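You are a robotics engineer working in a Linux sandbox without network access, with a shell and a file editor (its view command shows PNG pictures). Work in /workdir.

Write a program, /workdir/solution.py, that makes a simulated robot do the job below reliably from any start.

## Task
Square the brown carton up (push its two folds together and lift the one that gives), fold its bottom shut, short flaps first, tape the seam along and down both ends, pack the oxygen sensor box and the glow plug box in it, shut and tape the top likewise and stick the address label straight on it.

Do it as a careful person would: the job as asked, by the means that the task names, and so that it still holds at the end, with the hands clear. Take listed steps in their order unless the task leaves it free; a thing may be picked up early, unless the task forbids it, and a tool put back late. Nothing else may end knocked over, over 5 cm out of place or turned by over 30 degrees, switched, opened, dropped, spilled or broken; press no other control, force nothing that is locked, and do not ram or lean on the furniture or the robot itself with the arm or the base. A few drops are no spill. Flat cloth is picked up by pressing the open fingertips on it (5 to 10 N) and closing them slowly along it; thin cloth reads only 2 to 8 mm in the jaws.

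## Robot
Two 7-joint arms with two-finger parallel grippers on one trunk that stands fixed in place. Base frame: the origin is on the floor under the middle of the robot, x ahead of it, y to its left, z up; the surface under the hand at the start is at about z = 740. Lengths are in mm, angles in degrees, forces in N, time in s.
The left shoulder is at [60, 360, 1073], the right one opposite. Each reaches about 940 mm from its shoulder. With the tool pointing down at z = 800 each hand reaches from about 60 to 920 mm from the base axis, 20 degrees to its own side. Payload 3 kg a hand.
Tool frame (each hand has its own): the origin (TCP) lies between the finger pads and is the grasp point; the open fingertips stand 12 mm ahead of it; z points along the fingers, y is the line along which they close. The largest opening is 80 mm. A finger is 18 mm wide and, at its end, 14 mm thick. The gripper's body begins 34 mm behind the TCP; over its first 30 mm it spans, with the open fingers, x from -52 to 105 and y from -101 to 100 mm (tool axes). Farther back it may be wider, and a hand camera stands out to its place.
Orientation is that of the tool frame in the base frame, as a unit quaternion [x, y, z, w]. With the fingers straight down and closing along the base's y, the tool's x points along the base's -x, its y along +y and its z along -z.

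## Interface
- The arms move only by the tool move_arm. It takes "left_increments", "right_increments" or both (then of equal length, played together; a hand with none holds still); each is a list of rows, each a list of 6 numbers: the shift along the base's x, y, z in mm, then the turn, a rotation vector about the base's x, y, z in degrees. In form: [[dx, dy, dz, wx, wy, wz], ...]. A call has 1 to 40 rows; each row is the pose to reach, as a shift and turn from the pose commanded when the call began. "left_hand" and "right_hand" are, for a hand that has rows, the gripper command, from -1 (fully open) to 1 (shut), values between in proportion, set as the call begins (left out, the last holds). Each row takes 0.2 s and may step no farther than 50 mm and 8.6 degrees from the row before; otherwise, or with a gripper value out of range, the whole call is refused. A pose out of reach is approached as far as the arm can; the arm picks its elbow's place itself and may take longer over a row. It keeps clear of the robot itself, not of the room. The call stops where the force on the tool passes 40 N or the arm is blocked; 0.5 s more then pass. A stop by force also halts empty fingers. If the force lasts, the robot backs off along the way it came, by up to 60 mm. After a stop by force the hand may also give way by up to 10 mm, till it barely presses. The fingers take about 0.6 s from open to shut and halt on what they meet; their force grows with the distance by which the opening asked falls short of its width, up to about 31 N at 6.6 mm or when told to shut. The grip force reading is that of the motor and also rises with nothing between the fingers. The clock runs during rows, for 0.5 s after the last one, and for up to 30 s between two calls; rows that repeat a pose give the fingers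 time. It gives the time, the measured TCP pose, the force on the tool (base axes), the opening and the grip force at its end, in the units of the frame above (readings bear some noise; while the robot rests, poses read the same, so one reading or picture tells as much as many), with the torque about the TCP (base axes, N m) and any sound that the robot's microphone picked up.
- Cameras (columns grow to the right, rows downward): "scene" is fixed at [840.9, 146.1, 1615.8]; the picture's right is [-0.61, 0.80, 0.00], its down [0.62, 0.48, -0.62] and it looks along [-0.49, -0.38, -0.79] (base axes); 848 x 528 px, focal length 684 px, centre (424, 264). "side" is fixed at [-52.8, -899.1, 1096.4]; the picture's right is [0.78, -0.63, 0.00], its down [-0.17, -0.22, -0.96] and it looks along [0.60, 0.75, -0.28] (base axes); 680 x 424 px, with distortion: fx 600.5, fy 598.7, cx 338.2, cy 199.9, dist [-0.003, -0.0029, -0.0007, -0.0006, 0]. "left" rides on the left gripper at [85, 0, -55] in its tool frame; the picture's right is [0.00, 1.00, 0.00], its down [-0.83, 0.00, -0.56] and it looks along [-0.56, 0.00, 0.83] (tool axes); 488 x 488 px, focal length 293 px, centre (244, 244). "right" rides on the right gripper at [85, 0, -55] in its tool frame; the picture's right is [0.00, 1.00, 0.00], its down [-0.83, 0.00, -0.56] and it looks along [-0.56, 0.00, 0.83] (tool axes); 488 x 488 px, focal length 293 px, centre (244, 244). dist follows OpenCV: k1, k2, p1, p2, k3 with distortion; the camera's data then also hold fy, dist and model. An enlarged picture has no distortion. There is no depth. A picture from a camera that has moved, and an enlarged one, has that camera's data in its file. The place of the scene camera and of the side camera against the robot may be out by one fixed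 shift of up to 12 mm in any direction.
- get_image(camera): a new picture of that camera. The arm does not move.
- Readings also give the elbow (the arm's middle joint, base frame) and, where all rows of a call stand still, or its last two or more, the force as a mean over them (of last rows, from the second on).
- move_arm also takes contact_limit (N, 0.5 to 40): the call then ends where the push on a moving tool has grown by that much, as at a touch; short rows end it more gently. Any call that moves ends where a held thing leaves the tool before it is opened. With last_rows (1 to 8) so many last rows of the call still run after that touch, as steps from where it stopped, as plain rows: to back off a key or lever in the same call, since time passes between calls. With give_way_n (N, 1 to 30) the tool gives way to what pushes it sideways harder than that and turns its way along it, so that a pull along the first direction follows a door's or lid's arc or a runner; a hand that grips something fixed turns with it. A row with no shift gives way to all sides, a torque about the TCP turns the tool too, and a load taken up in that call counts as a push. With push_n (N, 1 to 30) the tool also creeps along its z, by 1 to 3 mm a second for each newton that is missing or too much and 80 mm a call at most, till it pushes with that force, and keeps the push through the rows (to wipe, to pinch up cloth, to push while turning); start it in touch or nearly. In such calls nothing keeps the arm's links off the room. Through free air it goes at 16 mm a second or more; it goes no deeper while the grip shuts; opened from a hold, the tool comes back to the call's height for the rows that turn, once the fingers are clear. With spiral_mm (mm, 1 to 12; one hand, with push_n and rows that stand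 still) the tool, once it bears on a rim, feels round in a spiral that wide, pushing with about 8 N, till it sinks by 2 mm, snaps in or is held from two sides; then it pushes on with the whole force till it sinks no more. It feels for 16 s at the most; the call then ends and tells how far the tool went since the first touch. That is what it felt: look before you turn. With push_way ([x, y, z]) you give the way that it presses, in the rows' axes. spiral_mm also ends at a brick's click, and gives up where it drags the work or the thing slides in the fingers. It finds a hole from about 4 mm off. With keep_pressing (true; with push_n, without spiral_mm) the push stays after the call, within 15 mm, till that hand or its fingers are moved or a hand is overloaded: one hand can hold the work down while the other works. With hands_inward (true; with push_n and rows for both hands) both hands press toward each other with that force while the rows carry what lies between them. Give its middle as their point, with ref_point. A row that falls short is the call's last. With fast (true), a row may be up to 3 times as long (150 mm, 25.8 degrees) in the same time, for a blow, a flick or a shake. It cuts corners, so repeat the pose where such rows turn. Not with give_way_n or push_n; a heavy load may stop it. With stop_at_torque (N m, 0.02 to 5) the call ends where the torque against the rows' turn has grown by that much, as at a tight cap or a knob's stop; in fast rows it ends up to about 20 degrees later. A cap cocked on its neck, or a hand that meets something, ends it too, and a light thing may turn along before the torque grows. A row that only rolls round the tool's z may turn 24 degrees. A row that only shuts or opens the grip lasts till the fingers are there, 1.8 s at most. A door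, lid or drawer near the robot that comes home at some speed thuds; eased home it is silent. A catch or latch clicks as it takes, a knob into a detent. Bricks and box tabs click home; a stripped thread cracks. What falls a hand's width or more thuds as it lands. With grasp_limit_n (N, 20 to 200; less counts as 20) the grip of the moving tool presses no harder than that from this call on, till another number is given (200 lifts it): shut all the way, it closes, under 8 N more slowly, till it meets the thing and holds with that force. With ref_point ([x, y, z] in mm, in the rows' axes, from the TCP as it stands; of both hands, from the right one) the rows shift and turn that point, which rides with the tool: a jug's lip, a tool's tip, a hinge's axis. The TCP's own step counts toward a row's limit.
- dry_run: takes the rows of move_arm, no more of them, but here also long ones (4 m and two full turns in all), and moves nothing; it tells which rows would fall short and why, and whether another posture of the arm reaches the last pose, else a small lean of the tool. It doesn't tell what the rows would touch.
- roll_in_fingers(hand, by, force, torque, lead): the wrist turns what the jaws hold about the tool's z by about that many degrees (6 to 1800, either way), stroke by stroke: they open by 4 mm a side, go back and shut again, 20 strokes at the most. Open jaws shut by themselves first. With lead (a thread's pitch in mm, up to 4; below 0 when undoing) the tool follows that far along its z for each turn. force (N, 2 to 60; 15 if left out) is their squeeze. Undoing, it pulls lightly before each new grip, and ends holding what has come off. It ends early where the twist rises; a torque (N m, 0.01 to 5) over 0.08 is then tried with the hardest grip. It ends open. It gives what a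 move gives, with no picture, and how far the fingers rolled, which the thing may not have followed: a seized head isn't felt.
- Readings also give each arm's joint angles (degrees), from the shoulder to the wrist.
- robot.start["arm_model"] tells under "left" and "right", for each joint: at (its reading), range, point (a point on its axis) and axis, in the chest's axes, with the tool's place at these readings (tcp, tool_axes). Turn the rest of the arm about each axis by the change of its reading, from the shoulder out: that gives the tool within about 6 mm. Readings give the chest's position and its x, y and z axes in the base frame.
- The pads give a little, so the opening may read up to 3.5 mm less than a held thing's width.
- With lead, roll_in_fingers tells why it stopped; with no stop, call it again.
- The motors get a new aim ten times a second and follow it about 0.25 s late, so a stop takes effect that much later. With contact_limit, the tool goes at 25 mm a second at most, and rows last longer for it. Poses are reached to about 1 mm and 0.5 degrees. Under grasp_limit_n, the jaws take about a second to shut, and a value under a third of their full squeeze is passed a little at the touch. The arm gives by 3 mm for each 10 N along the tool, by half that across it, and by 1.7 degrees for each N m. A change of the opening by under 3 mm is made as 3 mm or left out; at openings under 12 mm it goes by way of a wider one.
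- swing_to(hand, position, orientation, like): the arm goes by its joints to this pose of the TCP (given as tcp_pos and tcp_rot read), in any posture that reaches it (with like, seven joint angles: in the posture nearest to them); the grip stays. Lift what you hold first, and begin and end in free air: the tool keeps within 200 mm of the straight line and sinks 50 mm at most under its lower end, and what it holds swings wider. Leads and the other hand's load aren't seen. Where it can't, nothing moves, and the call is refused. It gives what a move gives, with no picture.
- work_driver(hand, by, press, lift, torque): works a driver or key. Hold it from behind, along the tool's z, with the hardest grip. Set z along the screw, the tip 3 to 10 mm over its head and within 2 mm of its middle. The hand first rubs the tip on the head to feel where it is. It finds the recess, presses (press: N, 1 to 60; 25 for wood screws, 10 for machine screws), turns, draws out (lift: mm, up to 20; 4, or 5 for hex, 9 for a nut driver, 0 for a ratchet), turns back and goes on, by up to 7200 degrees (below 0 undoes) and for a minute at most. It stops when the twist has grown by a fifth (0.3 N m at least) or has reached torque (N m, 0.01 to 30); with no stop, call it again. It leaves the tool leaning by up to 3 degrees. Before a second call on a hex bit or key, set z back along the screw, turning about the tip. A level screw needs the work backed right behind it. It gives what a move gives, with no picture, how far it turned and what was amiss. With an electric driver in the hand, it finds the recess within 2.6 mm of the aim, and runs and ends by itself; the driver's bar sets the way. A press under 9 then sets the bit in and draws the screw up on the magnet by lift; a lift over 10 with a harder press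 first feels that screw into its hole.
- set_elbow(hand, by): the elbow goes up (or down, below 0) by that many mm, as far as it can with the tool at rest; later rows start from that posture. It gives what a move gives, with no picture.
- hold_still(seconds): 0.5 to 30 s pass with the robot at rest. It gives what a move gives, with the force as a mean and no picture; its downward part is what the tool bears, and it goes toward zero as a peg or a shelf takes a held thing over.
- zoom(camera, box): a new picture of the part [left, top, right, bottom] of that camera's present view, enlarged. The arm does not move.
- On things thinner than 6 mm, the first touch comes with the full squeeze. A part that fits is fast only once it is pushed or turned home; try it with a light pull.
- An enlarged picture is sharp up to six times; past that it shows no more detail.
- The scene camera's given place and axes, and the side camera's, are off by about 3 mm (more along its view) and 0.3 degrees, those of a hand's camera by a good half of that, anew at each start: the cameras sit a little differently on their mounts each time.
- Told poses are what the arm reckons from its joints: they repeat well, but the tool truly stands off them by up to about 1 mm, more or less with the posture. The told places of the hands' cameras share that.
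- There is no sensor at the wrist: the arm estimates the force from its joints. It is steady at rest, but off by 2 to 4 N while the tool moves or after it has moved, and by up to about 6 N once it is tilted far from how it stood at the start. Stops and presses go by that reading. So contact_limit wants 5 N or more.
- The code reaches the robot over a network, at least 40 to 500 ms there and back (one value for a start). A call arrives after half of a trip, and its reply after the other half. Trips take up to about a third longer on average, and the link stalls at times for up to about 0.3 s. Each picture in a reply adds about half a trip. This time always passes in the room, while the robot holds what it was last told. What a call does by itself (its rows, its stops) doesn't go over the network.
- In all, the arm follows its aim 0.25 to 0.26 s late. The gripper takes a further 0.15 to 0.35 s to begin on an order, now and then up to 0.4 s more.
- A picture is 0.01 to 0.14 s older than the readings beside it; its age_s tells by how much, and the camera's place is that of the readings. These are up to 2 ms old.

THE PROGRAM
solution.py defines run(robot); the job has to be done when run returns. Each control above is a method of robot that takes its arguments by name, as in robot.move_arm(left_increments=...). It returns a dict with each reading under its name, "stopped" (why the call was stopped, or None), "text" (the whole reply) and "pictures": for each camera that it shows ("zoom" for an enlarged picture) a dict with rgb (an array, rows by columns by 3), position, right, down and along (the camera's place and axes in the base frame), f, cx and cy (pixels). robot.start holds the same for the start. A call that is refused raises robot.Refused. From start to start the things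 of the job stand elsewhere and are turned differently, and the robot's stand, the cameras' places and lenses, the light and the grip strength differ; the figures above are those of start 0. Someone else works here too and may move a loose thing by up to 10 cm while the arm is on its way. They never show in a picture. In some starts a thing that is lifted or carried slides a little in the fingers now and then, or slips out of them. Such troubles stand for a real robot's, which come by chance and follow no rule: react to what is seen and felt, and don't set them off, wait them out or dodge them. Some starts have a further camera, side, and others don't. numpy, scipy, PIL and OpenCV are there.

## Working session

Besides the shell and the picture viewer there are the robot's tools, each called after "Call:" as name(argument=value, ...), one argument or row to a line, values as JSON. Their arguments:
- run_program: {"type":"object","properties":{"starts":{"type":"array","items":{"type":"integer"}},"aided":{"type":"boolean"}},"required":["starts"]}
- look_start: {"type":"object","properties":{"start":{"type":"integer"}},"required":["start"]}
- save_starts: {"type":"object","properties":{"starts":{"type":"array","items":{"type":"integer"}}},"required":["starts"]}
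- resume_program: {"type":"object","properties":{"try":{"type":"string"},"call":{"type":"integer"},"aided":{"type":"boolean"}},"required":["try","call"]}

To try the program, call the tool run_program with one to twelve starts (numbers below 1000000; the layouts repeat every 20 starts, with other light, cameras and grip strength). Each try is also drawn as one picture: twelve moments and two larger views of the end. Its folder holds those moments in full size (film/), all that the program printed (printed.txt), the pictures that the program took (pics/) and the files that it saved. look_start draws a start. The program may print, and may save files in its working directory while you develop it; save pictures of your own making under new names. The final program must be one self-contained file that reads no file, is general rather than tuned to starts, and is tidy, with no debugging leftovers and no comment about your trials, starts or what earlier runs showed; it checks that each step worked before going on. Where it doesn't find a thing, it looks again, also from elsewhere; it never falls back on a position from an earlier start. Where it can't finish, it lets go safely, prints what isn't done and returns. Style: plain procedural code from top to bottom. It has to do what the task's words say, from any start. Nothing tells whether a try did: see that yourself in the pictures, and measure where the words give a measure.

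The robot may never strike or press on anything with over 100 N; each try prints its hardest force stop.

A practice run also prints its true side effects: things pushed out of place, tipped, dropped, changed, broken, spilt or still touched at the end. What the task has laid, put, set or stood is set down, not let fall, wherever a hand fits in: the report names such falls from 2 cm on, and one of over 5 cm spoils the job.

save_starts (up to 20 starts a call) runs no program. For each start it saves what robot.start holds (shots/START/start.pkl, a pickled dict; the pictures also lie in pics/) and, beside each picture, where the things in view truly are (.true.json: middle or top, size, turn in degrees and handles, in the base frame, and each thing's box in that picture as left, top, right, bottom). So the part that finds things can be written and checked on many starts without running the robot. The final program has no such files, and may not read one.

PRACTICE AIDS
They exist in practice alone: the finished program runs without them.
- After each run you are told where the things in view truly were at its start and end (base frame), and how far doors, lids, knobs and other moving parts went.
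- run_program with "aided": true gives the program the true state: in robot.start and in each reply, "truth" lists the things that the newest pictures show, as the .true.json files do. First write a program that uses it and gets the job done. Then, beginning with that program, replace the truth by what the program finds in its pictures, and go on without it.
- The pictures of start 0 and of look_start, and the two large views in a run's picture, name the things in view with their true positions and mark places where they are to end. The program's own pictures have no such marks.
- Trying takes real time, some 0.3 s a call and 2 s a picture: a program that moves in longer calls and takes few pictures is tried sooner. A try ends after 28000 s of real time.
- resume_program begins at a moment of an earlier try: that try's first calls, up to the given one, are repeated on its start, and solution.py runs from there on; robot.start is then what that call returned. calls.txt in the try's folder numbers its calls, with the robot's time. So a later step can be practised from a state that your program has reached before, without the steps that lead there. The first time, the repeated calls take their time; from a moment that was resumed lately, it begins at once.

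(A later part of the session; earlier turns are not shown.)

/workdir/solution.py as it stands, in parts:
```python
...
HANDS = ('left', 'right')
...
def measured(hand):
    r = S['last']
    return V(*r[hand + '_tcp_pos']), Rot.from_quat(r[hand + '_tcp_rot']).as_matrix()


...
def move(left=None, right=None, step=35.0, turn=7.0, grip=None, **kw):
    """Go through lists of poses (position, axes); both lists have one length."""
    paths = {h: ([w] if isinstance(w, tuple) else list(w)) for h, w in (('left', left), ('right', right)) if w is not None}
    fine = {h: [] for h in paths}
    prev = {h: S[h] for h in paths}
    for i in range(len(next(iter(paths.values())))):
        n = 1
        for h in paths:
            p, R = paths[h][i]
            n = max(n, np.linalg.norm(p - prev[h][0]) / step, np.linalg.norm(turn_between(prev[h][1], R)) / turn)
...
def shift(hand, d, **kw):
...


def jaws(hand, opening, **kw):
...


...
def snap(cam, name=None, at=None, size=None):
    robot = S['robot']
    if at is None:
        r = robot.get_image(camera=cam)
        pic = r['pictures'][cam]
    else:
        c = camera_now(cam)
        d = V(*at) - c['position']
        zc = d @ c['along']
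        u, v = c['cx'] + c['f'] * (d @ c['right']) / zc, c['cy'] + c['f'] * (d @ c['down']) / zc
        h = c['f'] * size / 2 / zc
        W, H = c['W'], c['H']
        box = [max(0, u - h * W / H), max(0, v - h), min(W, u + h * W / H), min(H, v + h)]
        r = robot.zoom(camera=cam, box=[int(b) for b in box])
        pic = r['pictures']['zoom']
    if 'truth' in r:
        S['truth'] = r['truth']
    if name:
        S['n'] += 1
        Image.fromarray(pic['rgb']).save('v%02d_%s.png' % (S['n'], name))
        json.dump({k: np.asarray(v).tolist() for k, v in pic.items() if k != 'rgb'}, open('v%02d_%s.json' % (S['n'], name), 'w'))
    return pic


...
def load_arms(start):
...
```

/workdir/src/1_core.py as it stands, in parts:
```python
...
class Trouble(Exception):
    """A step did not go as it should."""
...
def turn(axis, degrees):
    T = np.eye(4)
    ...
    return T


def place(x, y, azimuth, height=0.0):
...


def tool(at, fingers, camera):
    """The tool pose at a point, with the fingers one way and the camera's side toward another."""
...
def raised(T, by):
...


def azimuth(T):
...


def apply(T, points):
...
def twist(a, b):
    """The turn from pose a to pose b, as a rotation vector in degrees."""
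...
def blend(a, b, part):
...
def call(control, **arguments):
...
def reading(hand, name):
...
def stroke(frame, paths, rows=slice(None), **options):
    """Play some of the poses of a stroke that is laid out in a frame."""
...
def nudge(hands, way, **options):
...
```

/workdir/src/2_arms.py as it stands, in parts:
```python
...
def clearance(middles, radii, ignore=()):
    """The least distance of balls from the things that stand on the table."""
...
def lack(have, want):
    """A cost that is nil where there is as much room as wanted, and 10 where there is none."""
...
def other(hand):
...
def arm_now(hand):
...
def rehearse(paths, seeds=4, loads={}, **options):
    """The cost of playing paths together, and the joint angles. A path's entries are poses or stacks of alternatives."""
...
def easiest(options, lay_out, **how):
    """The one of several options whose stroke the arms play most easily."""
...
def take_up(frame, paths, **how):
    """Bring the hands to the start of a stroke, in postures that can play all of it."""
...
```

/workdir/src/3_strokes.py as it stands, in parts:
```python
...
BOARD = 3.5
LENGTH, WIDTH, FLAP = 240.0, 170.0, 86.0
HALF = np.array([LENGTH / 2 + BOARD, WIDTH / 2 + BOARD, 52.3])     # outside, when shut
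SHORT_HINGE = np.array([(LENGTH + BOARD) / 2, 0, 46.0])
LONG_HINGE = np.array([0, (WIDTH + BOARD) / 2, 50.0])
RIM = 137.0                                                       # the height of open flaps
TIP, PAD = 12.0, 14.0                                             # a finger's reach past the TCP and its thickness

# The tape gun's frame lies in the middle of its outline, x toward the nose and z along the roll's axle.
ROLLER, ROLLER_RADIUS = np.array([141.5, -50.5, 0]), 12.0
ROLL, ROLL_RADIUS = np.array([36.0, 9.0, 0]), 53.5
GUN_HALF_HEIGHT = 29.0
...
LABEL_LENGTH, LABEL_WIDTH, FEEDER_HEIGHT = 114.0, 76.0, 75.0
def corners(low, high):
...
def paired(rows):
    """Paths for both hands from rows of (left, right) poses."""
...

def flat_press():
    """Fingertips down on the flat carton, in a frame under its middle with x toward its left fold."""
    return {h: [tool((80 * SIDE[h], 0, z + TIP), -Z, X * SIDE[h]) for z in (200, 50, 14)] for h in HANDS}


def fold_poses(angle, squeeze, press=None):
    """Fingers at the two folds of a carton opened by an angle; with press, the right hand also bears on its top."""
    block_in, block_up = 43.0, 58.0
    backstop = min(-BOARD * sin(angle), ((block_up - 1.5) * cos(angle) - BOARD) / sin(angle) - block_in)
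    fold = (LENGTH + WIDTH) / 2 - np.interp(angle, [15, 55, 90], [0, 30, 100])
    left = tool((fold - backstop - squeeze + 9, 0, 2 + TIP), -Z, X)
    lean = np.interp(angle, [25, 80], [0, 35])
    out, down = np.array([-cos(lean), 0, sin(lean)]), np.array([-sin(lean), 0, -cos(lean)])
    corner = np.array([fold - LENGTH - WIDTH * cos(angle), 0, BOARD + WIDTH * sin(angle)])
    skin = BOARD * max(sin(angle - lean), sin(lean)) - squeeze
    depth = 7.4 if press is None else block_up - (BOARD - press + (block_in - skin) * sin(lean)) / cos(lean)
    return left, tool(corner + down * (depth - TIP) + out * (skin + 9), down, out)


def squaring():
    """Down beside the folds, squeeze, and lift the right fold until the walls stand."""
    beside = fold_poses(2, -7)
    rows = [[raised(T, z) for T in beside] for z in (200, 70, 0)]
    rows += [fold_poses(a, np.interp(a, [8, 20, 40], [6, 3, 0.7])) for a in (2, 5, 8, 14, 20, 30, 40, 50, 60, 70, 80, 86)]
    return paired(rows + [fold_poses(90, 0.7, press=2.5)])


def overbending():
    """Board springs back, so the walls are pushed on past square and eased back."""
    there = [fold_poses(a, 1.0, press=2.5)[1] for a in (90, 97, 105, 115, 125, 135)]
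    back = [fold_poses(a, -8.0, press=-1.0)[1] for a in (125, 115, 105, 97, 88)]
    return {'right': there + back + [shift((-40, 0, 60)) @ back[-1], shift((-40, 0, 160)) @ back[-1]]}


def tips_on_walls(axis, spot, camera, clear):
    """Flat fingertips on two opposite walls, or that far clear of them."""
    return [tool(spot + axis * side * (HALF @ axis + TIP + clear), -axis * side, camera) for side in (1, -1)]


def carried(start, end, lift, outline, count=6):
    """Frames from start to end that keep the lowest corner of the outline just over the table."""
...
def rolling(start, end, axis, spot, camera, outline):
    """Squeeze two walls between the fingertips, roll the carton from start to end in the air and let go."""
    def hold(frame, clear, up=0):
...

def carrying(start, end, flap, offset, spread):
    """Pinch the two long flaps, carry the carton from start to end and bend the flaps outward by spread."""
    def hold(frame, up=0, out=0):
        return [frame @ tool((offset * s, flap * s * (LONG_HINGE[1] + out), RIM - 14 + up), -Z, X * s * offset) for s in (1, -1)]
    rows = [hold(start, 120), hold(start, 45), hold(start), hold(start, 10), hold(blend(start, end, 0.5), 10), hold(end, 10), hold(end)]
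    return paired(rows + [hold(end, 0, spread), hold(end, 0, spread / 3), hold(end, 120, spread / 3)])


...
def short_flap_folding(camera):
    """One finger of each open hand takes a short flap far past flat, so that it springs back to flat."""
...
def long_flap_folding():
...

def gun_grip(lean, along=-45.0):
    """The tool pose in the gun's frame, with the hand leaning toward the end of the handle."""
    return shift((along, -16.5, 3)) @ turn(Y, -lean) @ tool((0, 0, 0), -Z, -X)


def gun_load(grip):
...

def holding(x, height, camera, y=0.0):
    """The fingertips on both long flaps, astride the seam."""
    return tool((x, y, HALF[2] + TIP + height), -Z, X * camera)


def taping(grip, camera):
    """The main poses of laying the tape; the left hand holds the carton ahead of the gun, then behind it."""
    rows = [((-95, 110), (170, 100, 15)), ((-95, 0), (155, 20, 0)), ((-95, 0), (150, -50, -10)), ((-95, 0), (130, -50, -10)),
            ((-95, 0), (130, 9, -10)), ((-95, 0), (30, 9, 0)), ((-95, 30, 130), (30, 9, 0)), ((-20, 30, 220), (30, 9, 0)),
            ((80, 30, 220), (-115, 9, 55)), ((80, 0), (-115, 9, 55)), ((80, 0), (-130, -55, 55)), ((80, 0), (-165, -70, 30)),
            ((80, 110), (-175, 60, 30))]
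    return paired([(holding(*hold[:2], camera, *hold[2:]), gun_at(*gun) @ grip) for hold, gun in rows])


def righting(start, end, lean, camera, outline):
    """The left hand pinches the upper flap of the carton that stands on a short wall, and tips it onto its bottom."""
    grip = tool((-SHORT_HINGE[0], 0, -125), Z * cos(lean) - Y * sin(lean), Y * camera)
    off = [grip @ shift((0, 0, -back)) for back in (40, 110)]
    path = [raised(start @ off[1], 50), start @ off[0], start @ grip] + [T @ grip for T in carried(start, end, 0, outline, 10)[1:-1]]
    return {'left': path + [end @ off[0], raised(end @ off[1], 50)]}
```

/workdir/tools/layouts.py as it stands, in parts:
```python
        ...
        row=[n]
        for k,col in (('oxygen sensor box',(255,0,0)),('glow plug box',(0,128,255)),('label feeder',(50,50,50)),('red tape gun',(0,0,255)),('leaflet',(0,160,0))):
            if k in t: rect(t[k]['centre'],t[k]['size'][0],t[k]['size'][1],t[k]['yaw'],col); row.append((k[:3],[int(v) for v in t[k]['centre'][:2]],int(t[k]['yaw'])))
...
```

View /workdir/out/t.png

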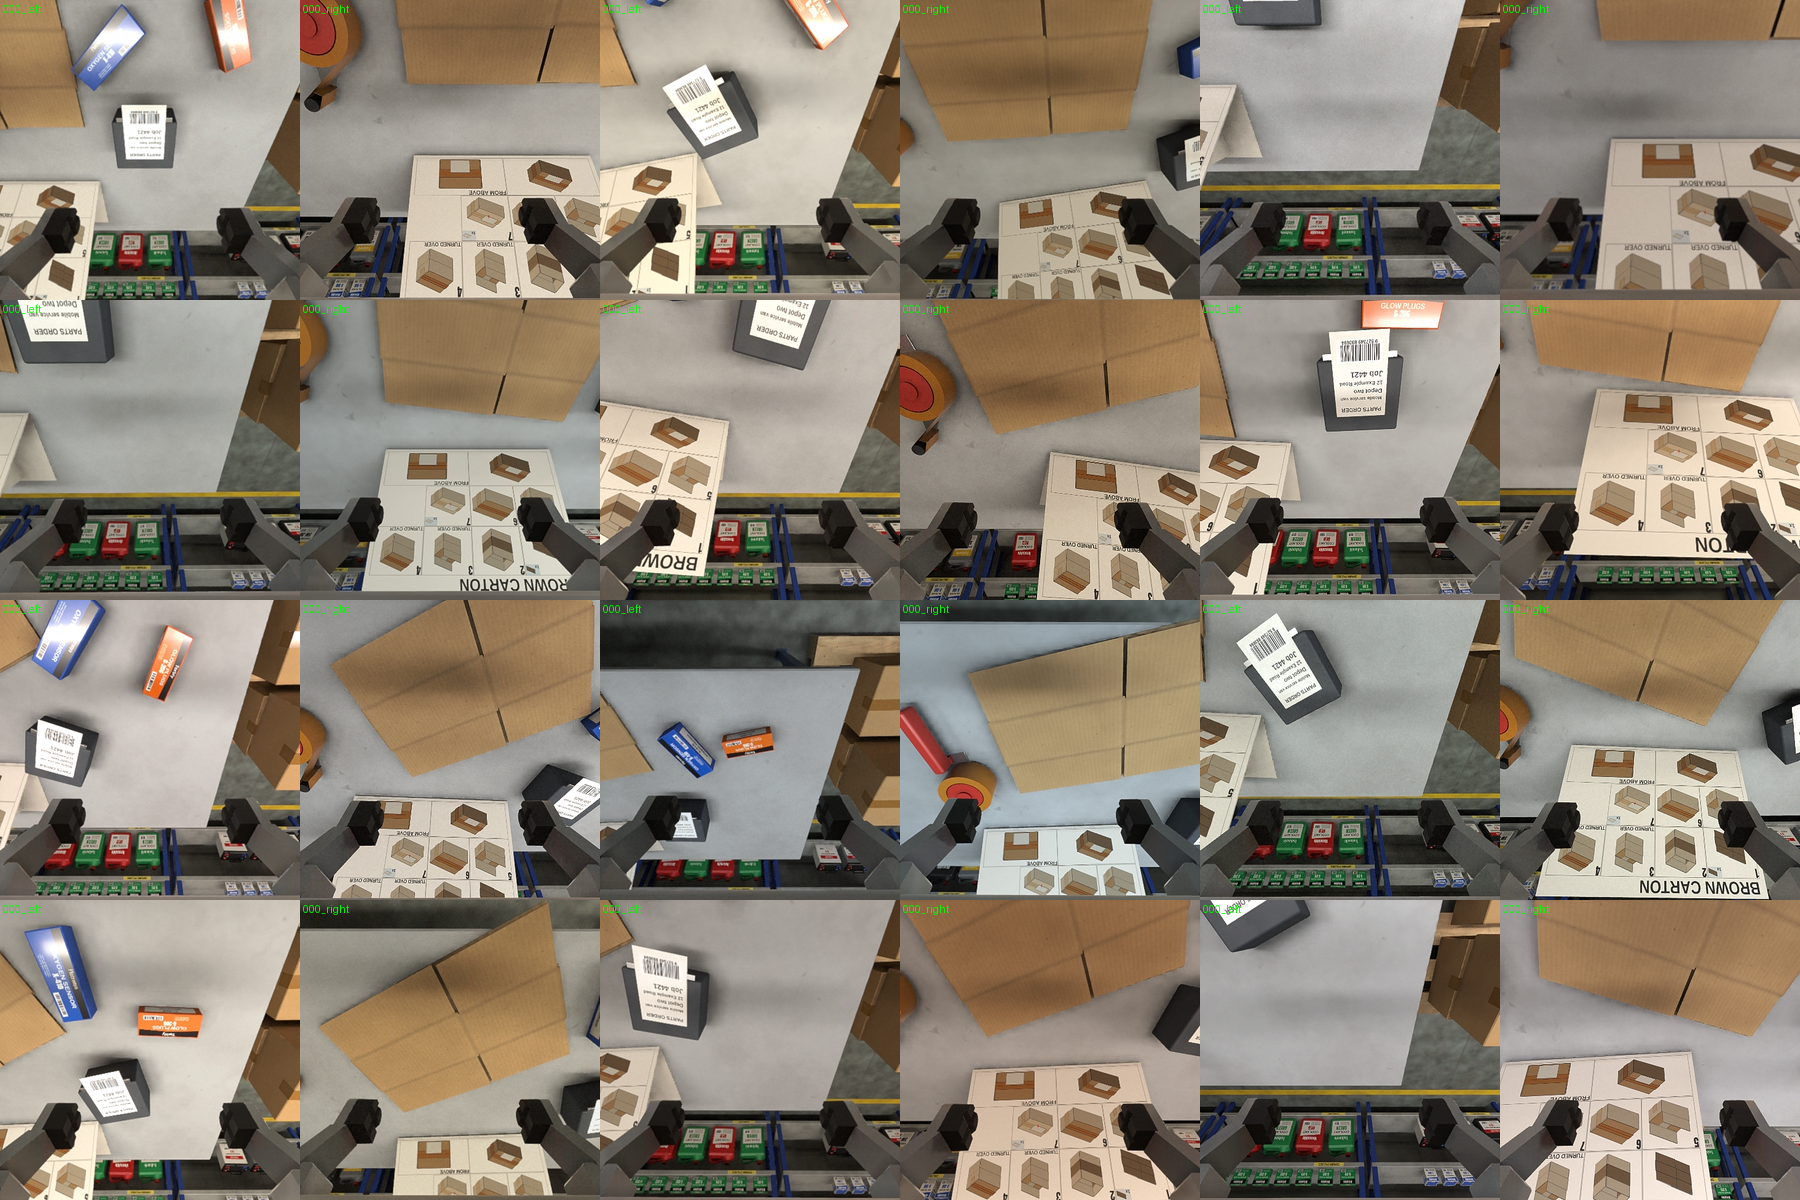

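```bash
cd /workdir; python3 - <<'EOF'
p='/workdir/src/3_strokes.py'; s=open(p).read()
a=s.index('def flat_press'); b=s.index('def tips_on_walls')
s=s[:a]+'''def flat_press():
    """Fingertips down on the flat carton. A lying carton's frame is under the wall that stays down, x toward the left fold."""
    return {h: [tool((80 * SIDE[h] - WIDTH / 2, 0, z + TIP), -Z, X * SIDE[h]) for z in (200, 60, 16)] for h in HANDS}


def drift(angle):
    """How far the carton is pushed to the right as it opens, which keeps its left wall off the left hand."""
    return np.interp(angle, [15, 55, 90], [0, 30, 100])


def fold_poses(angle, squeeze, press=None):
    """Fingers at the two folds of a carton opened by an angle; with press, the right hand also bears on its top."""
    block_in, block_up = 43.0, 58.0
    backstop = min(-BOARD * sin(angle), ((block_up - 1.5) * cos(angle) - BOARD) / sin(angle) - block_in)
    fold = LENGTH / 2 - drift(angle)
    left = tool((fold - backstop - squeeze + 9, 0, 2 + TIP), -Z, X)
    lean = np.interp(angle, [25, 80], [0, 35])
    out, down = np.array([-cos(lean), 0, sin(lean)]), np.array([-sin(lean), 0, -cos(lean)])
    corner = np.array([fold - LENGTH - WIDTH * cos(angle), 0, BOARD + WIDTH * sin(angle)])
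    skin = BOARD * max(sin(angle - lean), sin(lean)) - squeeze
    depth = 7.4 if press is None else block_up - (BOARD - press + (block_in - skin) * sin(lean)) / cos(lean)
    return left, tool(corner + down * (depth - TIP) + out * (skin + 9), down, out)


def squaring(angle=2):
    """Down beside the folds, squeeze, and lift the right fold until the walls stand."""
    angles = [angle] + [a for a in (5, 8, 14, 20, 30, 40, 50, 60, 70, 80, 86) if a > angle + 2]
    rows = [[raised(T, z) for T in fold_poses(angle, -7)] for z in (200, 70, 0)]
    rows += [fold_poses(a, np.interp(a, [8, 20, 40], [6, 3, 0.7])) for a in angles]
    return paired(rows + [fold_poses(90, 0.7, press=2.5)])


def overbending():
    """Board springs back, so the walls are pushed on past square and eased back."""
    there = [fold_poses(a, 1.0, press=2.5)[1] for a in (90, 97, 105, 115, 125, 135)]
    back = [fold_poses(a, -8.0, press=-1.0)[1] for a in (125, 115, 105, 97, 88)]
    return {'right': there + back + [shift((-40, 0, 60)) @ back[-1], shift((-40, 0, 160)) @ back[-1]]}


'''+s[b:]
a=s.index('def carrying')
s=s[:a]+'''def standing_up(start, end):
    """From lying on a long wall to standing bottom up."""
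    lying = start @ shift(Z * HALF[1]) @ turn(X, -90)
    return rolling(lying, end @ shift(Z * RIM), X, np.array([0, -55, 10]), Z - Y, corners(-OPEN, OPEN))


def ON_END(frame):
    return frame @ shift(Z * HALF[0]) @ turn(Y, 90)


def turning_on_end(start, end):
    """From standing bottom up to standing on a short wall, the open top toward the robot."""
    return rolling(start @ shift(Z * RIM), ON_END(end), Y, np.array([-45, 0, 0]), Z - X, corners(-OPEN, HALF))


'''.replace('ON_END','on_end')+s[a:]
s=s.replace("TIP, PAD = 12.0","OPEN = np.array([HALF[0], HALF[1], RIM])\nTIP, PAD = 12.0")
s=s[:s.index('def righting')]+'''def righting(lean):
    """The left hand pinches the upper flap of the carton that stands on a short wall, and tips it onto its bottom."""
    start, end = on_end(np.eye(4)), shift((50, 0, HALF[2])) @ turn(Y, 180)
    grip = tool((-SHORT_HINGE[0], 0, -124), Z * cos(lean) - Y * sin(lean), Y)
    off = [grip @ shift((0, 0, -back)) for back in (40, 90)]
    tipping = [T @ grip for T in carried(start, end, 0, corners(-OPEN, HALF), 10)[:-1]]
    return {'left': [raised(start @ off[1], 40), start @ off[0]] + tipping + [end @ off[0], raised(end @ off[1], 60)]}


def picking(grip, hand):
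    return {hand: [raised(grip, z) for z in (210, 70, 0)]}


def box_grip(size, off_middle):
    """The tool pose on a box, in a frame under its middle with x along it; the camera is toward +x."""
    return tool((-off_middle, 0, size[2] - 9), -Z, X)


def packing(size, floor, camera):
    """A box goes in across the seam; the hand with its camera only just fits between the long walls."""
    return picking(tool((0, -33 * camera, floor + size[2] - 9), -Z, Y * camera), 'left')


def pitched(point, pitch):
    return tool(point, X * cos(pitch) - Z * sin(pitch), Y)


def peeling():
    """Taking the label by the end that sticks out, in a frame at that end with x along it."""
    points = (-50, 0, 160), (-32, 0, 40), (-30, 0, 0), (2, 0, 0), (8, 0, 20), (0, 0, 45), (-30, 0, 110), (-40, 0, 170)
    return {'left': [pitched(p, 47) for p in points]}


def labelling():
    """The free end goes down first, then the middle; the right hand holds the carton while the fingers peel off."""
    def back(pitch):
        return Z * sin(pitch) - X * cos(pitch)
    far = np.array([LABEL_LENGTH / 2, HALF[1] / 2, HALF[2]])
    rows = [pitched(far + back(rest) * 76 + back(pitch) * 33 + Z * up, pitch) for pitch, rest, up in
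            ((47, 57, 120), (47, 57, 25), (47, 50, -1), (50, 35, -1), (55, 20, -1), (62, 0, 1))]
    rows += [shift(way) @ rows[-1] for way in ((-12, 0, -6), (-45, 0, -6), (-55, 0, 110))]
    steady = [tool((95, -62, HALF[2] + TIP + up), -Z, -Y) for up in [130, 20] + [-2] * 6 + [130]]
    return {'left': rows, 'right': steady}
'''
s=s.replace("def gun_grip(lean, along=-45.0):","def gun_grip(lean=10.0, along=-45.0):").replace('''def holding(x, height, camera, y=0.0):''','''def holding(x, height, y=0.0):''').replace("-Z, X * camera)\n\n\ndef taping(grip, camera):","-Z, -X)\n\n\ndef taping(grip):").replace("holding(*hold[:2], camera, *hold[2:])","holding(*hold)")
open(p,'w').write(s)
EOF
cat > src/4_vision.py <<'EOF'


# ------------------------------------------------------------------ seeing
# A shape is a list of convex pieces, each given by its corners. A thing is found by moving its shape
# until the outline covers the pixels of its colour.
BOXES = {'oxygen sensor box': ((130.0, 50.0, 40.0), 'blue'), 'glow plug box': ((110.0, 45.0, 35.0), 'orange')}
FEEDER_HALF = np.array([59.0, 60.0, FEEDER_HEIGHT / 2])
LABEL_OFFSET = -25.5                  # from the middle of the feeder to that of the label
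LEAFLET_HALF = np.array([96.5, 210.0, 132.5])
FINGER_ROW = 305                      # a hand's own fingers show below this row of its camera
FINE = 2                              # masks are finer than pictures by this much


def project(view, points):
    d = points - view['position']
    depth = np.maximum(d @ view['along'], 20)
    return np.stack([view['cx'] + view['f'] * (d @ view['right']) / depth, view['cy'] + view['f'] * (d @ view['down']) / depth], -1)


def on_plane(view, pixels, z):
    rays = view['along'] + ((pixels[..., :1] - view['cx']) * view['right'] + (pixels[..., 1:] - view['cy']) * view['down']) / view['f']
    return view['position'] + rays * (z - view['position'][2]) / np.minimum(rays[..., 2:], -0.05)


def outline(view, shape, pose):
    mask = np.zeros(view['seen'].shape, np.uint8)
    for piece in shape:
        pixels = (project(view, apply(pose, piece)) * FINE - 0.5) * 16
        cv2.fillConvexPoly(mask, cv2.convexHull(pixels.clip(-2e5, 2e5).round().astype(np.int32)), 1, cv2.LINE_8, 4)
    return mask


def photo(hand):
    """A picture of a hand's camera, with masks of its colours and of where the robot is not in the way."""
    view = dict(call('get_image', camera=hand)['pictures'][hand], hand=hand)
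    rgb = cv2.resize(cv2.GaussianBlur(view['rgb'].astype(np.float32), (0, 0), 0.7), None, fx=FINE, fy=FINE) + 1
    seen = np.ones(rgb.shape[:2], np.uint8)
    seen[FINGER_ROW * FINE:] = 0
    for middle, radius in zip(*arm_now(other(hand))):
        depth = (middle - view['position']) @ view['along']
        if depth > radius:
            size = FINE * view['f'] * (radius + 8) * np.linalg.norm(middle - view['position']) / depth ** 2
            cv2.circle(seen, tuple(int(v) for v in project(view, middle) * FINE), int(size), 0, -1)
    view['seen'] = seen > 0
    view['ground'] = on_plane(view, (np.dstack(np.mgrid[:len(rgb), :len(rgb)][::-1]) + 0.5) / FINE, TABLE)
    pale = view['seen'] & (rgb.min(axis=2) > 0.72 * rgb.max(axis=2))
    pale &= rgb[..., 1] > 0.6 * np.percentile(rgb[pale][:, 1], 80) if pale.any() else False
    grey = np.median(rgb[pale], axis=0) if pale.any() else np.full(3, 150.0)
    cast = bot.setdefault((hand, 'cast'), grey / grey[1])
    rgb = (rgb / (cast * grey[1])).astype(np.float32)
    hue, strength, light = cv2.split(cv2.cvtColor(rgb, cv2.COLOR_RGB2HSV))
    hue = (hue + 180) % 360 - 180
    view.update(hue=hue, strength=strength, light=light, colours={
        'table': (strength < 0.13) & (light > 0.45) & (light < 1.22),
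        'brown': (hue > 20) & (hue < 50) & (strength > 0.24) & (light > 0.12),
        'orange': (hue > 6) & (hue < 26) & (strength > 0.6) & (light > 0.25),
        'red': (hue > -15) & (hue < 10) & (strength > 0.4) & (light > 0.2),
        'blue': (hue > -160) & (hue < -120) & (strength > 0.35) & (light > 0.12),
        'dark': (strength < 0.35) & (light < 0.52),
        'white': (strength < 0.22) & (light > 1.12),
        'cream': (hue > 10) & (hue < 70) & (strength > 0.05)})
    return view


def votes(view, wanted, rest):
    """+1 where a pixel has one of the wanted colours, -1 on the bare table and rest elsewhere."""
    good = np.any([view['colours'][c] for c in wanted], axis=0)
    weight = np.where(good, 1.0, np.where(view['colours']['table'], -1.0, rest)) * view['seen']
    return cv2.GaussianBlur(weight.astype(np.float32), (0, 0), 1.5)


def fit(views, weights, shape_of, guesses, steps=(), rounds=6):
    """The best (x, y, azimuth, further figures of the shape) near the guesses, and the share of its outline that agrees."""
    def cover(figures):
        pose, shape = place(*figures[:3]), shape_of(*figures[3:])
        masks = [outline(view, shape, pose) for view in views]
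        return sum(cv2.mean(w, m)[0] * cv2.countNonZero(m) for w, m in zip(weights, masks)), masks

    def climb(figures, scales):
        best = cover(figures)[0]
        for scale in scales:
            moved = True
            while moved:
                moved = False
                for change in np.kron(np.diag([16, 16, 8, *steps]) * scale, [[1], [-1]]):
                    score = cover(figures + change)[0]
                    if score > best + 1e-3:
                        best, figures, moved = score, figures + change, True
        return best, figures
    starts = sorted(np.array(guesses, float), key=lambda g: -cover(g)[0])[:3]
    figures = climb(max((climb(g, [1, 0.5]) for g in starts), key=lambda c: c[0])[1], 0.5 ** np.arange(2, rounds))[1]
    score, masks = cover(figures)
    area = sum(np.count_nonzero(m[v['seen']]) for v, m in zip(views, masks))
    spill = [w[(cv2.dilate(m, np.ones((25, 25))) > cv2.dilate(m, np.ones((7, 7)))) & v['seen']] for v, w, m in zip(views, weights, masks)]
    return figures, score / max(area, 1500) - max(0, np.mean(np.r_[np.concatenate(spill), -1] > 0.5) - 0.1)


def patches(views, colour, z, least):
    """The places, at a height, of the patches of a colour that are over the table and larger than so many mm2."""
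    found = []
    for view in views:
        mask = cv2.morphologyEx((view['colours'][colour] & view['seen']).astype(np.uint8), cv2.MORPH_CLOSE, np.ones((9, 9)))
        count, _, stats, middles = cv2.connectedComponentsWithStats(mask)
        for i in range(1, count):
            point = on_plane(view, middles[i] / FINE, TABLE + z)
            area = stats[i, cv2.CC_STAT_AREA] * ((point - view['position']) @ view['along'] / view['f'] / FINE) ** 2
            if area > least and 150 < point[0] < 950 and -950 < point[1] < 450:
                found.append(point)
    return found


def block(pose, low, high):
    return pose @ shift((np.array(low) + high) / 2), (np.array(high) - low) / 2


def lying_shape(angle):
    folds = [(LENGTH / 2 - a - b * cos(angle), BOARD + b * sin(angle)) for a in (0, LENGTH) for b in (0, WIDTH)]
    return [np.array([(x + BOARD * sin(angle) * dx, y, z + dz) for x, z in folds for y in (-RIM, RIM) for dx in (-1, 1) for dz in (-BOARD, BOARD)])]


def standing_shape(height, angles):
    """The carton with the middle of its walls at a height; the upper flaps (+x, -x, +y, -y) are folded in by the angles."""
    shape = [corners(-HALF, HALF * (1, 1, -1))] if height < RIM else []
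    for outward, hinge, angle in zip((X, -X, Y, -Y), (SHORT_HINGE, SHORT_HINGE, LONG_HINGE, LONG_HINGE), angles):
        across = np.cross(Z, outward)
        ends = np.outer([-1, 1], across * (HALF @ np.abs(across)))
        top = outward * (HALF @ np.abs(outward)) + Z * hinge[2]
        tip = top + (Z * cos(angle) - outward * sin(angle)) * FLAP
        shape += [np.vstack([ends + top, ends + top * (1, 1, 0) - Z * height]), np.vstack([ends * 0.97 + top, ends * 0.97 + tip])]
    return [piece + Z * height for piece in shape]


def on_end_shape():
    return [apply(on_end(np.eye(4)), corners(-OPEN, HALF))]


def gun_shape(face):
    ring = np.array([(cos(a), sin(a), 0) for a in range(0, 360, 15)]) * ROLL_RADIUS + ROLL
    pieces = [corners((-153.5, -27, -15), (-24, -6, 15)), np.vstack([ring + Z * 24, ring - Z * 24])]
    return [piece * (1, face, face) + Z * GUN_HALF_HEIGHT for piece in pieces]


def find_gun(views):
    weights = [votes(v, ('red', 'orange', 'brown'), 0) * np.where(v['colours']['brown'] & (v['strength'] < 0.62), -1, 1).astype(np.float32)
               for v in views]
    results = []
    for face in (1, -1):
        guesses = [(*(p - apply(turn(Z, a), np.array([[x, y * face, 0]]))[0])[:2], a) for p in patches(views, 'red', 40, 1200)
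                   for a in range(0, 360, 20) for x, y in ((-90, -16.5), ROLL[:2])]
        if guesses:
            results.append((*fit(views, weights, lambda: gun_shape(face), guesses), face))
    if not results or max(r[1] for r in results) < 0.6:
        return None
    figures, _, face = max(results, key=lambda r: r[1])
    pose = place(*figures, GUN_HALF_HEIGHT) @ turn(X, 90 - 90 * face)
    world['blocks']['tape gun'] = [block(pose, (-154, -27, -29), (-18, -6, 16)), block(pose, (-18, -45, -29), (90, 63, 29)),
                                   block(pose, (90, -63, -29), (154, -10, 29))]
    return pose


def find_box(views, name):
    (length, width, height), colour = BOXES[name]
    weights = [votes(v, (colour,), 0) * np.where(v['colours']['brown'] & ~v['colours'][colour], 0, 1).astype(np.float32) for v in views]
    guesses = [(p[0], p[1], a) for p in patches(views, colour, height, 700) for a in range(0, 180, 20)]
    if not guesses:
        return None
    sizes = [np.array([length, width, height]), np.array([length, height, width])]
    results = [(*fit(views, weights, lambda: [corners(size * (-0.5, -0.5, 0), size * (0.5, 0.5, 1))], guesses), size) for size in sizes]
    figures, quality, size = results[int(results[1][1] > results[0][1] + 0.03)]
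    if quality < 0.3:
        return None
    world['blocks'][name] = [block(place(*figures), size * (-0.5, -0.5, 0), size * (0.5, 0.5, 1))]
    world[name, 'size'] = size
    return place(*figures)


def label_shape():
    return [corners((-LABEL_LENGTH / 2, -LABEL_WIDTH / 2, 0), (LABEL_LENGTH / 2, LABEL_WIDTH / 2, 0))]


def find_feeder(views):
    """The feeder, with x pointing away from the end where the label sticks out."""
    shape = [corners(FEEDER_HALF * (-1, -1, 0), FEEDER_HALF * (1, 1, 2)), label_shape()[0] + (LABEL_OFFSET, 0, FEEDER_HEIGHT)]
    guesses = [(p[0], p[1], a) for p in patches(views, 'dark', FEEDER_HEIGHT, 2000) + patches(views, 'white', FEEDER_HEIGHT, 2000)
               for a in range(0, 360, 30) if p[0] > world['edge'][0] + 60]
    if not guesses:
        return None
    weights = [votes(v, ('dark', 'white'), -0.5) * (v['ground'][..., 0] > world['edge'][0]) for v in views]
    figures, quality = fit(views, weights, lambda: shape, guesses)
    if quality < 0.5:
        return None
    weights = [votes(v, ('white',), -1) for v in views]
    figures[2] = max(figures[2] + np.arange(0, 360, 90), key=lambda a: sum(
        cv2.mean(w, outline(v, shape[1:], place(*figures[:2], a)))[0] for v, w in zip(views, weights)))
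    pose = place(*figures)
    world['blocks']['feeder'] = [block(pose, FEEDER_HALF * (-1, -1, 0), FEEDER_HALF * (1, 1, 2)),
                                 block(pose, (LABEL_OFFSET - LABEL_LENGTH / 2, -LABEL_WIDTH / 2, 70), (0, LABEL_WIDTH / 2, FEEDER_HEIGHT))]
    return pose


def find_leaflet(views):
    """The leaflet leans away from the robot."""
    x, y, z = LEAFLET_HALF
    shape = [np.array([(-x, -y, 0), (-x, y, 0), (x, -y, 2 * z), (x, y, 2 * z)])]
    weights = [np.where(v['colours']['brown'], 0, votes(v, ('cream', 'white'), -0.5)) for v in views]
    figures, quality = fit(views, weights, lambda: shape, list(itertools.product(range(650, 1101, 75), range(-600, 101, 100), [0])), rounds=4)
    if quality < 0.25:
        return None
    pose = place(*figures)
    lean = pose @ shift(Z * z) @ turn(Y, np.degrees(np.arctan2(x, z)))
    world['blocks']['leaflet'] = [block(lean, (0, -y, -np.hypot(x, z)), (40, y, np.hypot(x, z)))]
    return pose


def find_edge(views):
    """The near edge of the table as (x at y = 0, slope): the line with light beyond it and dark before it."""
    points = np.concatenate([v['ground'][v['seen']][::7] for v in views])
    light = np.concatenate([((v['light'] > 0.62) | v['colours']['brown'])[v['seen']][::7] for v in views])
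    near = (points[:, 1] > -650) & (points[:, 1] < 200)
    lines = []
    for slope in np.linspace(-0.3, 0.3, 25):
        x = points[near, 0] - slope * points[near, 1]
        bright, count = (np.convolve(np.histogram(x, np.arange(100, 650, 4), weights=w)[0], np.ones(8), 'valid') for w in (light[near] * 1.0, None))
        share = (bright + 5) / (count + 10)
        step = share[8:] - share[:-8]
        lines.append((step.max(), 132 + 4 * step.argmax(), slope))
    contrast, x, slope = max(lines)
    return (x, slope) if contrast > 0.35 else None


def camera_pose(target, side, slant, distance):
    """The tool pose whose camera looks down at the target from one side, with the fingers out of the way."""
    out = np.array([cos(side), sin(side), 0])
    T = tool((0, 0, 0), -Z * cos(slant - 19) - out * sin(slant - 19), out)
    return shift(target + (Z * cos(slant) + out * sin(slant)) * distance - T[:3, :3] @ (85, 0, -55)) @ T


def look(target, distance, hands=HANDS, again=0):
    """Pictures of a place; each look again comes from other sides."""
    sides = {'left': (60, 100, 140, 180), 'right': (-20, -60, -100, -140)}
    options = list(itertools.product(*[[(side + 20 * again, slant + 5 * again) for side in sides[h] for slant in (18, 30)] for h in hands]))
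    def lay_out(option):
        return {h: [camera_pose(np.array(target), *way, distance + 40 * again)] for h, way in zip(hands, option)}
    take_up(np.eye(4), lay_out(easiest(options, lay_out, ignore=())), ignore=())
    return [photo(h) for h in hands]


def survey():
    """Find the table's edge and the things that stand on it; gives the pictures."""
    finders = {'tape gun': find_gun, 'feeder': find_feeder, 'leaflet': find_leaflet}
    finders.update({name: lambda views, name=name: find_box(views, name) for name in BOXES if name not in world['packed']})
    for again in range(3):
        views = []
        for x, back in ((400, 16), (540, 0)):
            fingers = -Z * cos(back) - X * sin(back)
            take_up(np.eye(4), {h: [tool((x - 40 * again, -220 + (240 + 60 * again) * SIDE[h], 1220), fingers, -X)] for h in HANDS})
            views += [photo(h) for h in HANDS]
        world['edge'] = world.get('edge') or find_edge(views)
        for name in list(finders) if world['edge'] else ():
            pose = finders[name](views)
            if pose is not None:
                world[name] = pose
                del finders[name]
        if not finders:
            return views
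    missing = [name for name in finders if name not in world]
    if missing:
        raise Trouble('could not find: ' + ', '.join(missing))
    return views


def fit_carton(views, shape_of, guesses, steps):
    weights = [votes(v, ('brown',), -0.5) for v in views]
    for view, weight in zip(views, weights):
        for name in ('tape gun', 'feeder', *BOXES):
            for T, half in world['blocks'].get(name, ()):
                weight[outline(view, [corners(-half, half)], T) > 0] *= 0.3
        if world['packed']:
            weight[view['colours']['blue'] | view['colours']['orange']] = 0
    return fit(views, weights, shape_of, guesses, steps)


def find_carton(shape_of, figures=(), steps=(), height=RIM):
    """Look for the carton where it should be, then all about; gives its frame on the table and the figures of its shape."""
    last = world['carton']
    for again in range(3):
        views = look(last[:3, 3] + Z * height * 0.7, 400 + height * 0.7, again=again) if again < 2 else survey()
        guesses = [(*last[:2, 3], azimuth(last), *figures)]
        guesses += [(*p[:2], azimuth(last) + a, *figures) for p in patches(views, 'brown', height, 15000) for a in (-60, -30, 0, 30, 60, 90)]
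        found, quality = fit_carton(views, shape_of, guesses, steps)
        if quality > 0.8:
            frame = place(*found[:2], (found[2] - azimuth(last) + 90) % 180 - 90 + azimuth(last))
            note_carton(frame, shape_of(*found[3:]))
            return frame, found[3:]
    raise Trouble('the carton does not look as it should')


def note_carton(frame, shape):
    world['carton'] = frame
    world['blocks']['carton'] = [block(frame, np.vstack(shape).min(axis=0), np.vstack(shape).max(axis=0))]
EOF
cat > src/5_steps.py <<'EOF'


# ------------------------------------------------------------------ choosing where to work
def rim_points(half, middle=(0, 0)):
    sides = np.linspace(-1, 1, 9)
    return np.array([(middle[0] + half[0] * a, middle[1] + half[1] * b, 30) for a in sides for b in sides if max(abs(a), abs(b)) == 1])


def best_place(azimuths, strokes, footprint, support, height=0.0):
    """The place near the carton where it stands free and the arms can play all the strokes, each given as (paths, loads)."""
    here = world['carton']
    grid = itertools.product(range(320, 721, 20), range(-380, 1, 25), azimuths)
    frames = np.array([here] + [place(*figures) for figures in grid])
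    cost = np.linalg.norm(frames[:, :3, 3] - here[:3, 3], axis=1) / 150 + np.linalg.norm(twist(here, frames), axis=1) / 60
    cost[1:] += 1
    for T, room in ((frames, 25), (blend(np.broadcast_to(here, frames.shape), frames, 0.5), 10)):
        cost += lack(clearance(apply(T, footprint), 0, ('carton',)), room)
    feet = apply(frames, support)
    cost += lack((feet[..., 0] - world['edge'][0] - world['edge'][1] * feet[..., 1]).min(axis=1), 20)
    frames = frames @ shift(Z * height)
    for paths, loads in strokes:
        for h, poses in at(frames, paths).items():
            held = np.vstack([HAND, loads.get(h, NO_LOAD)])
            alive = cost < 30
            cost[alive] += lack(clearance(apply(poses[:, alive], held[:, :3]), held[:, 3], ('carton',)).min(axis=0), 12) / 2
    for paths, loads in strokes:
        alive = np.argsort(cost)[:700]
        alive = alive[cost[alive] < cost[alive[0]] + 25]
        frames, cost = frames[alive], cost[alive] + rehearse(at(frames[alive], paths), loads=loads)[0]
    return frames[cost.argmin()] @ shift(-Z * height)


def apart(a, b):
    return np.linalg.norm(a[:3, 3] - b[:3, 3]) + 2 * np.linalg.norm(twist(a, b))


# ------------------------------------------------------------------ the steps
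def find_lying(angle):
    frame, (angle,) = find_carton(lying_shape, [angle], [8], height=WIDTH * sin(angle) / 2)
    return frame, angle


def find_standing(height, angles):
    return find_carton(lambda *a: standing_shape(height, a), angles, [12] * 4, height)


def first_look():
    views = survey()
    guesses = [(*(p[:2] + np.array([cos(a), sin(a)]) * WIDTH / 2), a) for p in patches(views, 'brown', 0, 30000) for a in range(10, 180, 20)]
    if not guesses:
        raise Trouble('could not find the carton')
    note_carton(place(*fit_carton(views, lambda: lying_shape(2), guesses, ())[0]), lying_shape(2))
    world['angle'] = 2


def slide_flat(start, end):
    paths = flat_press()
    take_up(start, paths)
    stroke(start, paths, slice(1, 2), speed=150, opening=80)
    stroke(start, paths, slice(2, 3))
    nudge(HANDS, Z * -5, speed=10, push_n=7)
    nudge(HANDS, Z * 0, push_n=7)
    move({h: [end @ np.linalg.inv(start) @ bot[h]] for h in HANDS}, swivel=12, push_n=7)
    stroke(end, paths, slice(1, None, -1), speed=100)
    note_carton(end, lying_shape(2))


def square_up():
    frame, angle = find_lying(world['angle'])
    if angle < 8:
        angle, squared = 2, shift(-X * drift(90))
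        flat = rim_points(((LENGTH + WIDTH) / 2, RIM), (-WIDTH / 2, 0))
        strokes = [(squaring(), {}), (overbending(), {}), (standing_up(squared, squared), {})]
        goal = best_place(np.arange(67.5, 121, 7.5), strokes, flat, rim_points((LENGTH / 2, 70)))
        if apart(frame, goal) > 1:
            slide_flat(frame, goal)
            frame = find_lying(2)[0]
    if angle < 86:
        frame = frame @ shift(X * drift(angle))
        paths, further = squaring(angle), overbending()
        take_up(frame, paths)
        stroke(frame, paths, slice(1, 2), speed=150, opening=40)
        stroke(frame, paths, slice(2, 3), speed=40)
        stroke(frame, paths, slice(3, 4), speed=15)
        stroke(frame, paths, slice(4, -1), speed=40)
        stroke(frame, paths, slice(-1, None), speed=20)
        move({'left': [frame @ shift(way) @ paths['left'][-1] for way in ((15, 0, 10), (25, 0, 90), (110, 0, 240))]}, speed=100)
        stroke(frame, further, slice(-2), speed=35)
        stroke(frame, further, slice(-2, None), speed=100)
        note_carton(frame @ shift(-X * drift(90)), lying_shape(90))
        frame, angle = find_lying(90)
    world['angle'] = angle
    if abs(angle - 90) > 5:
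        raise Trouble('the walls stand at %.0f degrees' % angle)


def roll(paths):
    take_up(np.eye(4), paths)
    move({h: p[1] for h, p in paths.items()}, speed=80, opening=45)
    stroke(np.eye(4), paths, slice(2, 3))
    stroke(np.eye(4), paths, slice(3, 4), speed=15)
    stroke(np.eye(4), paths, slice(4, -4), speed=75, swivel=20)
    stroke(np.eye(4), paths, slice(-4, -2), speed=25)
    stroke(np.eye(4), paths, slice(-2, None), speed=100)


def stand_bottom_up():
    start = world['carton']
    end = best_place(np.arange(67.5, 121, 7.5), [(standing_up(np.eye(4), np.eye(4)), {})], rim_points(HALF), rim_points(HALF))
    roll(standing_up(start, end))
    note_carton(end, standing_shape(RIM, [0] * 4))
    find_standing(RIM, [0] * 4)


def carry(end, height, spread):
    up = shift(Z * height)
    def lay_out(option):
        return carrying(world['carton'] @ up, end @ up, *option, spread)
    paths = lay_out(easiest(list(itertools.product((1, -1), (62, -62))), lay_out))
    take_up(np.eye(4), paths)
    stroke(np.eye(4), paths, slice(1, 2), speed=120, opening=80)
    stroke(np.eye(4), paths, slice(2, 3))
    jaws(HANDS, 0)
    if not all(1.5 < reading(h, 'opening') < 6 for h in HANDS):
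        raise Trouble('a flap is not between the fingers')
    stroke(np.eye(4), paths, slice(3, 6), speed=60, swivel=20)
    stroke(np.eye(4), paths, slice(6, 7), speed=25)
    world['carton'] = end
    jaws(HANDS, 80)
    stroke(np.eye(4), paths, slice(7, 9))
    stroke(np.eye(4), paths, slice(9, None), speed=150)


def spread_long_flaps(height):
    """Bring the carton to where the short flaps can be folded, and bend the long ones out of the hands' way."""
    strokes = [(short_flap_folding(1), {}), (carrying(np.eye(4), np.eye(4), 1, 62, 68), {})]
    carry(best_place(np.arange(60, 121, 10), strokes, rim_points(HALF), rim_points(HALF), height), height, 68)
    find_standing(height, [0, 0, -10, -10])


def fold_short_flaps(height):
    frame = raised(world['carton'], height)
    paths = short_flap_folding(1)
    take_up(frame, paths)
    stroke(frame, paths, slice(1, 2), speed=120, opening=80)
    stroke(frame, paths, slice(2, 10))
    stroke(frame, paths, slice(10, 15), speed=20)
    stroke(frame, paths, slice(15, -1))
    stroke(frame, paths, slice(-1, None), speed=150)
    angles = find_standing(height, [88, 88, -10, -10])[1]
    if min(angles[:2]) < 60:
        raise Trouble('a short flap did not stay down')


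def fold_long_flaps(height):
    grip = gun_grip()
    strokes = [(taping(grip), {'right': gun_load(grip)}), (long_flap_folding(), {})]
    if height == RIM:
        strokes.append((turning_on_end(shift(-Z * RIM), shift(-Z * RIM)), {}))
    else:
        strokes.append((labelling(), {}))
    carry(best_place(np.arange(-10, 51, 5), strokes, rim_points(HALF), rim_points(HALF), height), height, 0)
    frame = raised(world['carton'], height)
    paths = long_flap_folding()
    take_up(frame, paths)
    stroke(frame, paths, slice(1, 2), speed=120, opening=80)
    stroke(frame, paths, slice(2, -1))
    stroke(frame, paths, slice(-1, None), speed=150)
    angles = find_standing(height, [88, 88, 50, 50])[1]
    if min(angles[2:]) < 30:
        raise Trouble('a long flap did not stay down')


STEPS = [('find the things', first_look),
         ('square the carton', square_up),
         ('stand it bottom up', stand_bottom_up),
         ('spread the long bottom flaps', lambda: spread_long_flaps(RIM)),
         ('fold the short bottom flaps', lambda: fold_short_flaps(RIM)),
         ('fold the long bottom flaps', lambda: fold_long_flaps(RIM))]


def begin(robot):
    bot.update(robot=robot, reply=robot.start, heard=[])
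    world.update(blocks={}, packed=[])
    load_arms(robot.start)
    for h in HANDS:
        bot[h], bot[h, 'load'], bot[h, 'busy'] = measured(h), NO_LOAD, False
EOF
cat > dev/harness.py <<'EOF'


# ---- development harness
import pickle, time, base64, traceback
np.set_printoptions(precision=1, suppress=True, linewidth=200)
DEV = dict(calls=0, truth={})
class Proxy:
    def __init__(s, r): s.r = r; s.start = r.start; s.Refused = r.Refused
    def __getattr__(s, n):
        def f(**k):
            DEV['calls'] += 1
            r = getattr(s.r, n)(**k)
            for x in r.get('truth') or []: DEV['truth'][x['name']] = x
            skip = ('stops so far', 't:', 'left_', 'right_', 'chest', 'left joints allow', 'right joints allow', 'hardest press')
            e = [l[:150] for l in r['text'].split('\n') if l and not l.startswith(skip)] if n in ('move_arm', 'swing_to') else []
            if n in ('move_arm', 'swing_to'):
                log('  #%d %s L%s F%s o%.0f R%s F%s o%.0f %s' % (DEV['calls'], n[:5], np.round(r['left_tcp_pos']), np.round(r['left_force']), r['left_opening'], np.round(r['right_tcp_pos']), np.round(r['right_force']), r['right_opening'], e or ''), joints_text() if VERBOSE else '')
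            return r
        return f
def log(*a):
    with open('log.txt', 'a') as f: print(*a, file=f)
def say(*a):
    log(*a); print(*a)
def joints_text():
    return ' '.join('%s=%.0f' % (''.join(w[0] for w in n.split()[2:]), x['now']) for n, x in sorted(DEV['truth'].items()) if 'now' in x)
def true_carton():
    t = DEV['truth']; w = [t.get('brown carton' + k) for k in ('', ' back wall')]
    if not all(w): return ''
    return 'true front %s yaw %s tilt %s mid %s' % (w[0]['centre'], w[0]['yaw'], w[0]['tilt'], (np.array(w[0]['centre']) + w[1]['centre']) / 2)
def wrap(name, after):
    inner = globals()[name]
    def f(*a, **k):
        t = time.process_time(); r = inner(*a, **k); after(r, time.process_time() - t, *a); return r
    globals()[name] = f
def fig(T): return None if T is None else np.r_[T[:2, 3], azimuth(T)]
wrap('fit', lambda r, t, *a: log('  fit', r[0], 'q%.2f %.1fs' % (r[1], t)))
wrap('find_carton', lambda r, t, *a: log(' carton', fig(r[0]), r[1], true_carton(), joints_text()))
wrap('best_place', lambda r, t, *a: log(' place', fig(r), '%.0fs' % t))
wrap('rehearse', lambda r, t, *a: log('  rehearse n%d best %.1f' % (len(r[0]), r[0].min())))
def after_survey(r, t):
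    log(' edge', world['edge'])
    for k, n in (('tape gun', 'red tape gun'), ('feeder', 'label feeder'), ('leaflet', 'leaflet'), *zip(BOXES, BOXES)):
        x = DEV['truth'].get(n, {}); log(' ', k, fig(world.get(k)), world.get((k, 'size'), ''), 'true', x.get('centre'), x.get('yaw'))
wrap('survey', after_survey)
def run(robot):
    if STATE:
        b, w, DEV['calls'] = pickle.loads(base64.b64decode(STATE)); bot.update(b); world.update(w); bot['robot'] = Proxy(robot)
        if 'left_tcp_pos' in robot.start: bot['reply'] = robot.start
    else: begin(Proxy(robot))
    for i, (name, step) in list(enumerate(STEPS))[FIRST:LAST]:
        b = {k: v for k, v in bot.items() if k != 'robot'}; b['reply'] = {k: v for k, v in b['reply'].items() if k not in ('pictures', 'truth')}
        pickle.dump((b, world, DEV['calls']), open('state%d.pkl' % i, 'wb'))
        log('STEP', i, name, 'call', DEV['calls'], 't', bot['reply']['t'])
        try:
            (attempt(step) if RETRY else step())
        except Exception as e:
            say('FAILED', i, name, repr(e)); log(traceback.format_exc()); return
    b = {k: v for k, v in bot.items() if k != 'robot'}; b['reply'] = {k: v for k, v in b['reply'].items() if k not in ('pictures', 'truth')}
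    pickle.dump((b, world, DEV['calls']), open('state%d.pkl' % (i + 1), 'wb'))
    say('DONE to', i, 'call', DEV['calls'])
EOF
cat > tools/build.py <<'EOF'
"""build.py [from=RUN:STEP] [last=N] [retry=1] [verbose=1] [extra=file] | final"""
import sys,glob,base64,pickle,ast
o=dict(a.split('=') for a in sys.argv[1:] if '=' in a)
s=''.join(open(f).read() for f in sorted(glob.glob('/workdir/src/[0-9]*.py')))
if 'final' not in sys.argv:
    state,first='',0
    if 'from' in o:
        r,first=o['from'].split(':'); d=glob.glob('/workdir/runs/%s_*'%r)[0]
        raw=open('%s/state%s.pkl'%(d,first),'rb').read(); state=base64.b64encode(raw).decode()
        print('resume',d.split('/')[-1],'call',pickle.loads(raw)[2])
    s+='\nSTATE=%r\nFIRST,LAST,RETRY,VERBOSE=%s,%s,%s,%s\n'%(state,first,o.get('last',99),o.get('retry',0),o.get('verbose',0))+open('/workdir/dev/harness.py').read()
    if 'extra' in o: s+=open(o['extra']).read()
ast.parse(s); open('/workdir/solution.py','w').write(s)
EOF
python3 tools/build.py verbose=1
```

```text
(no output)
```

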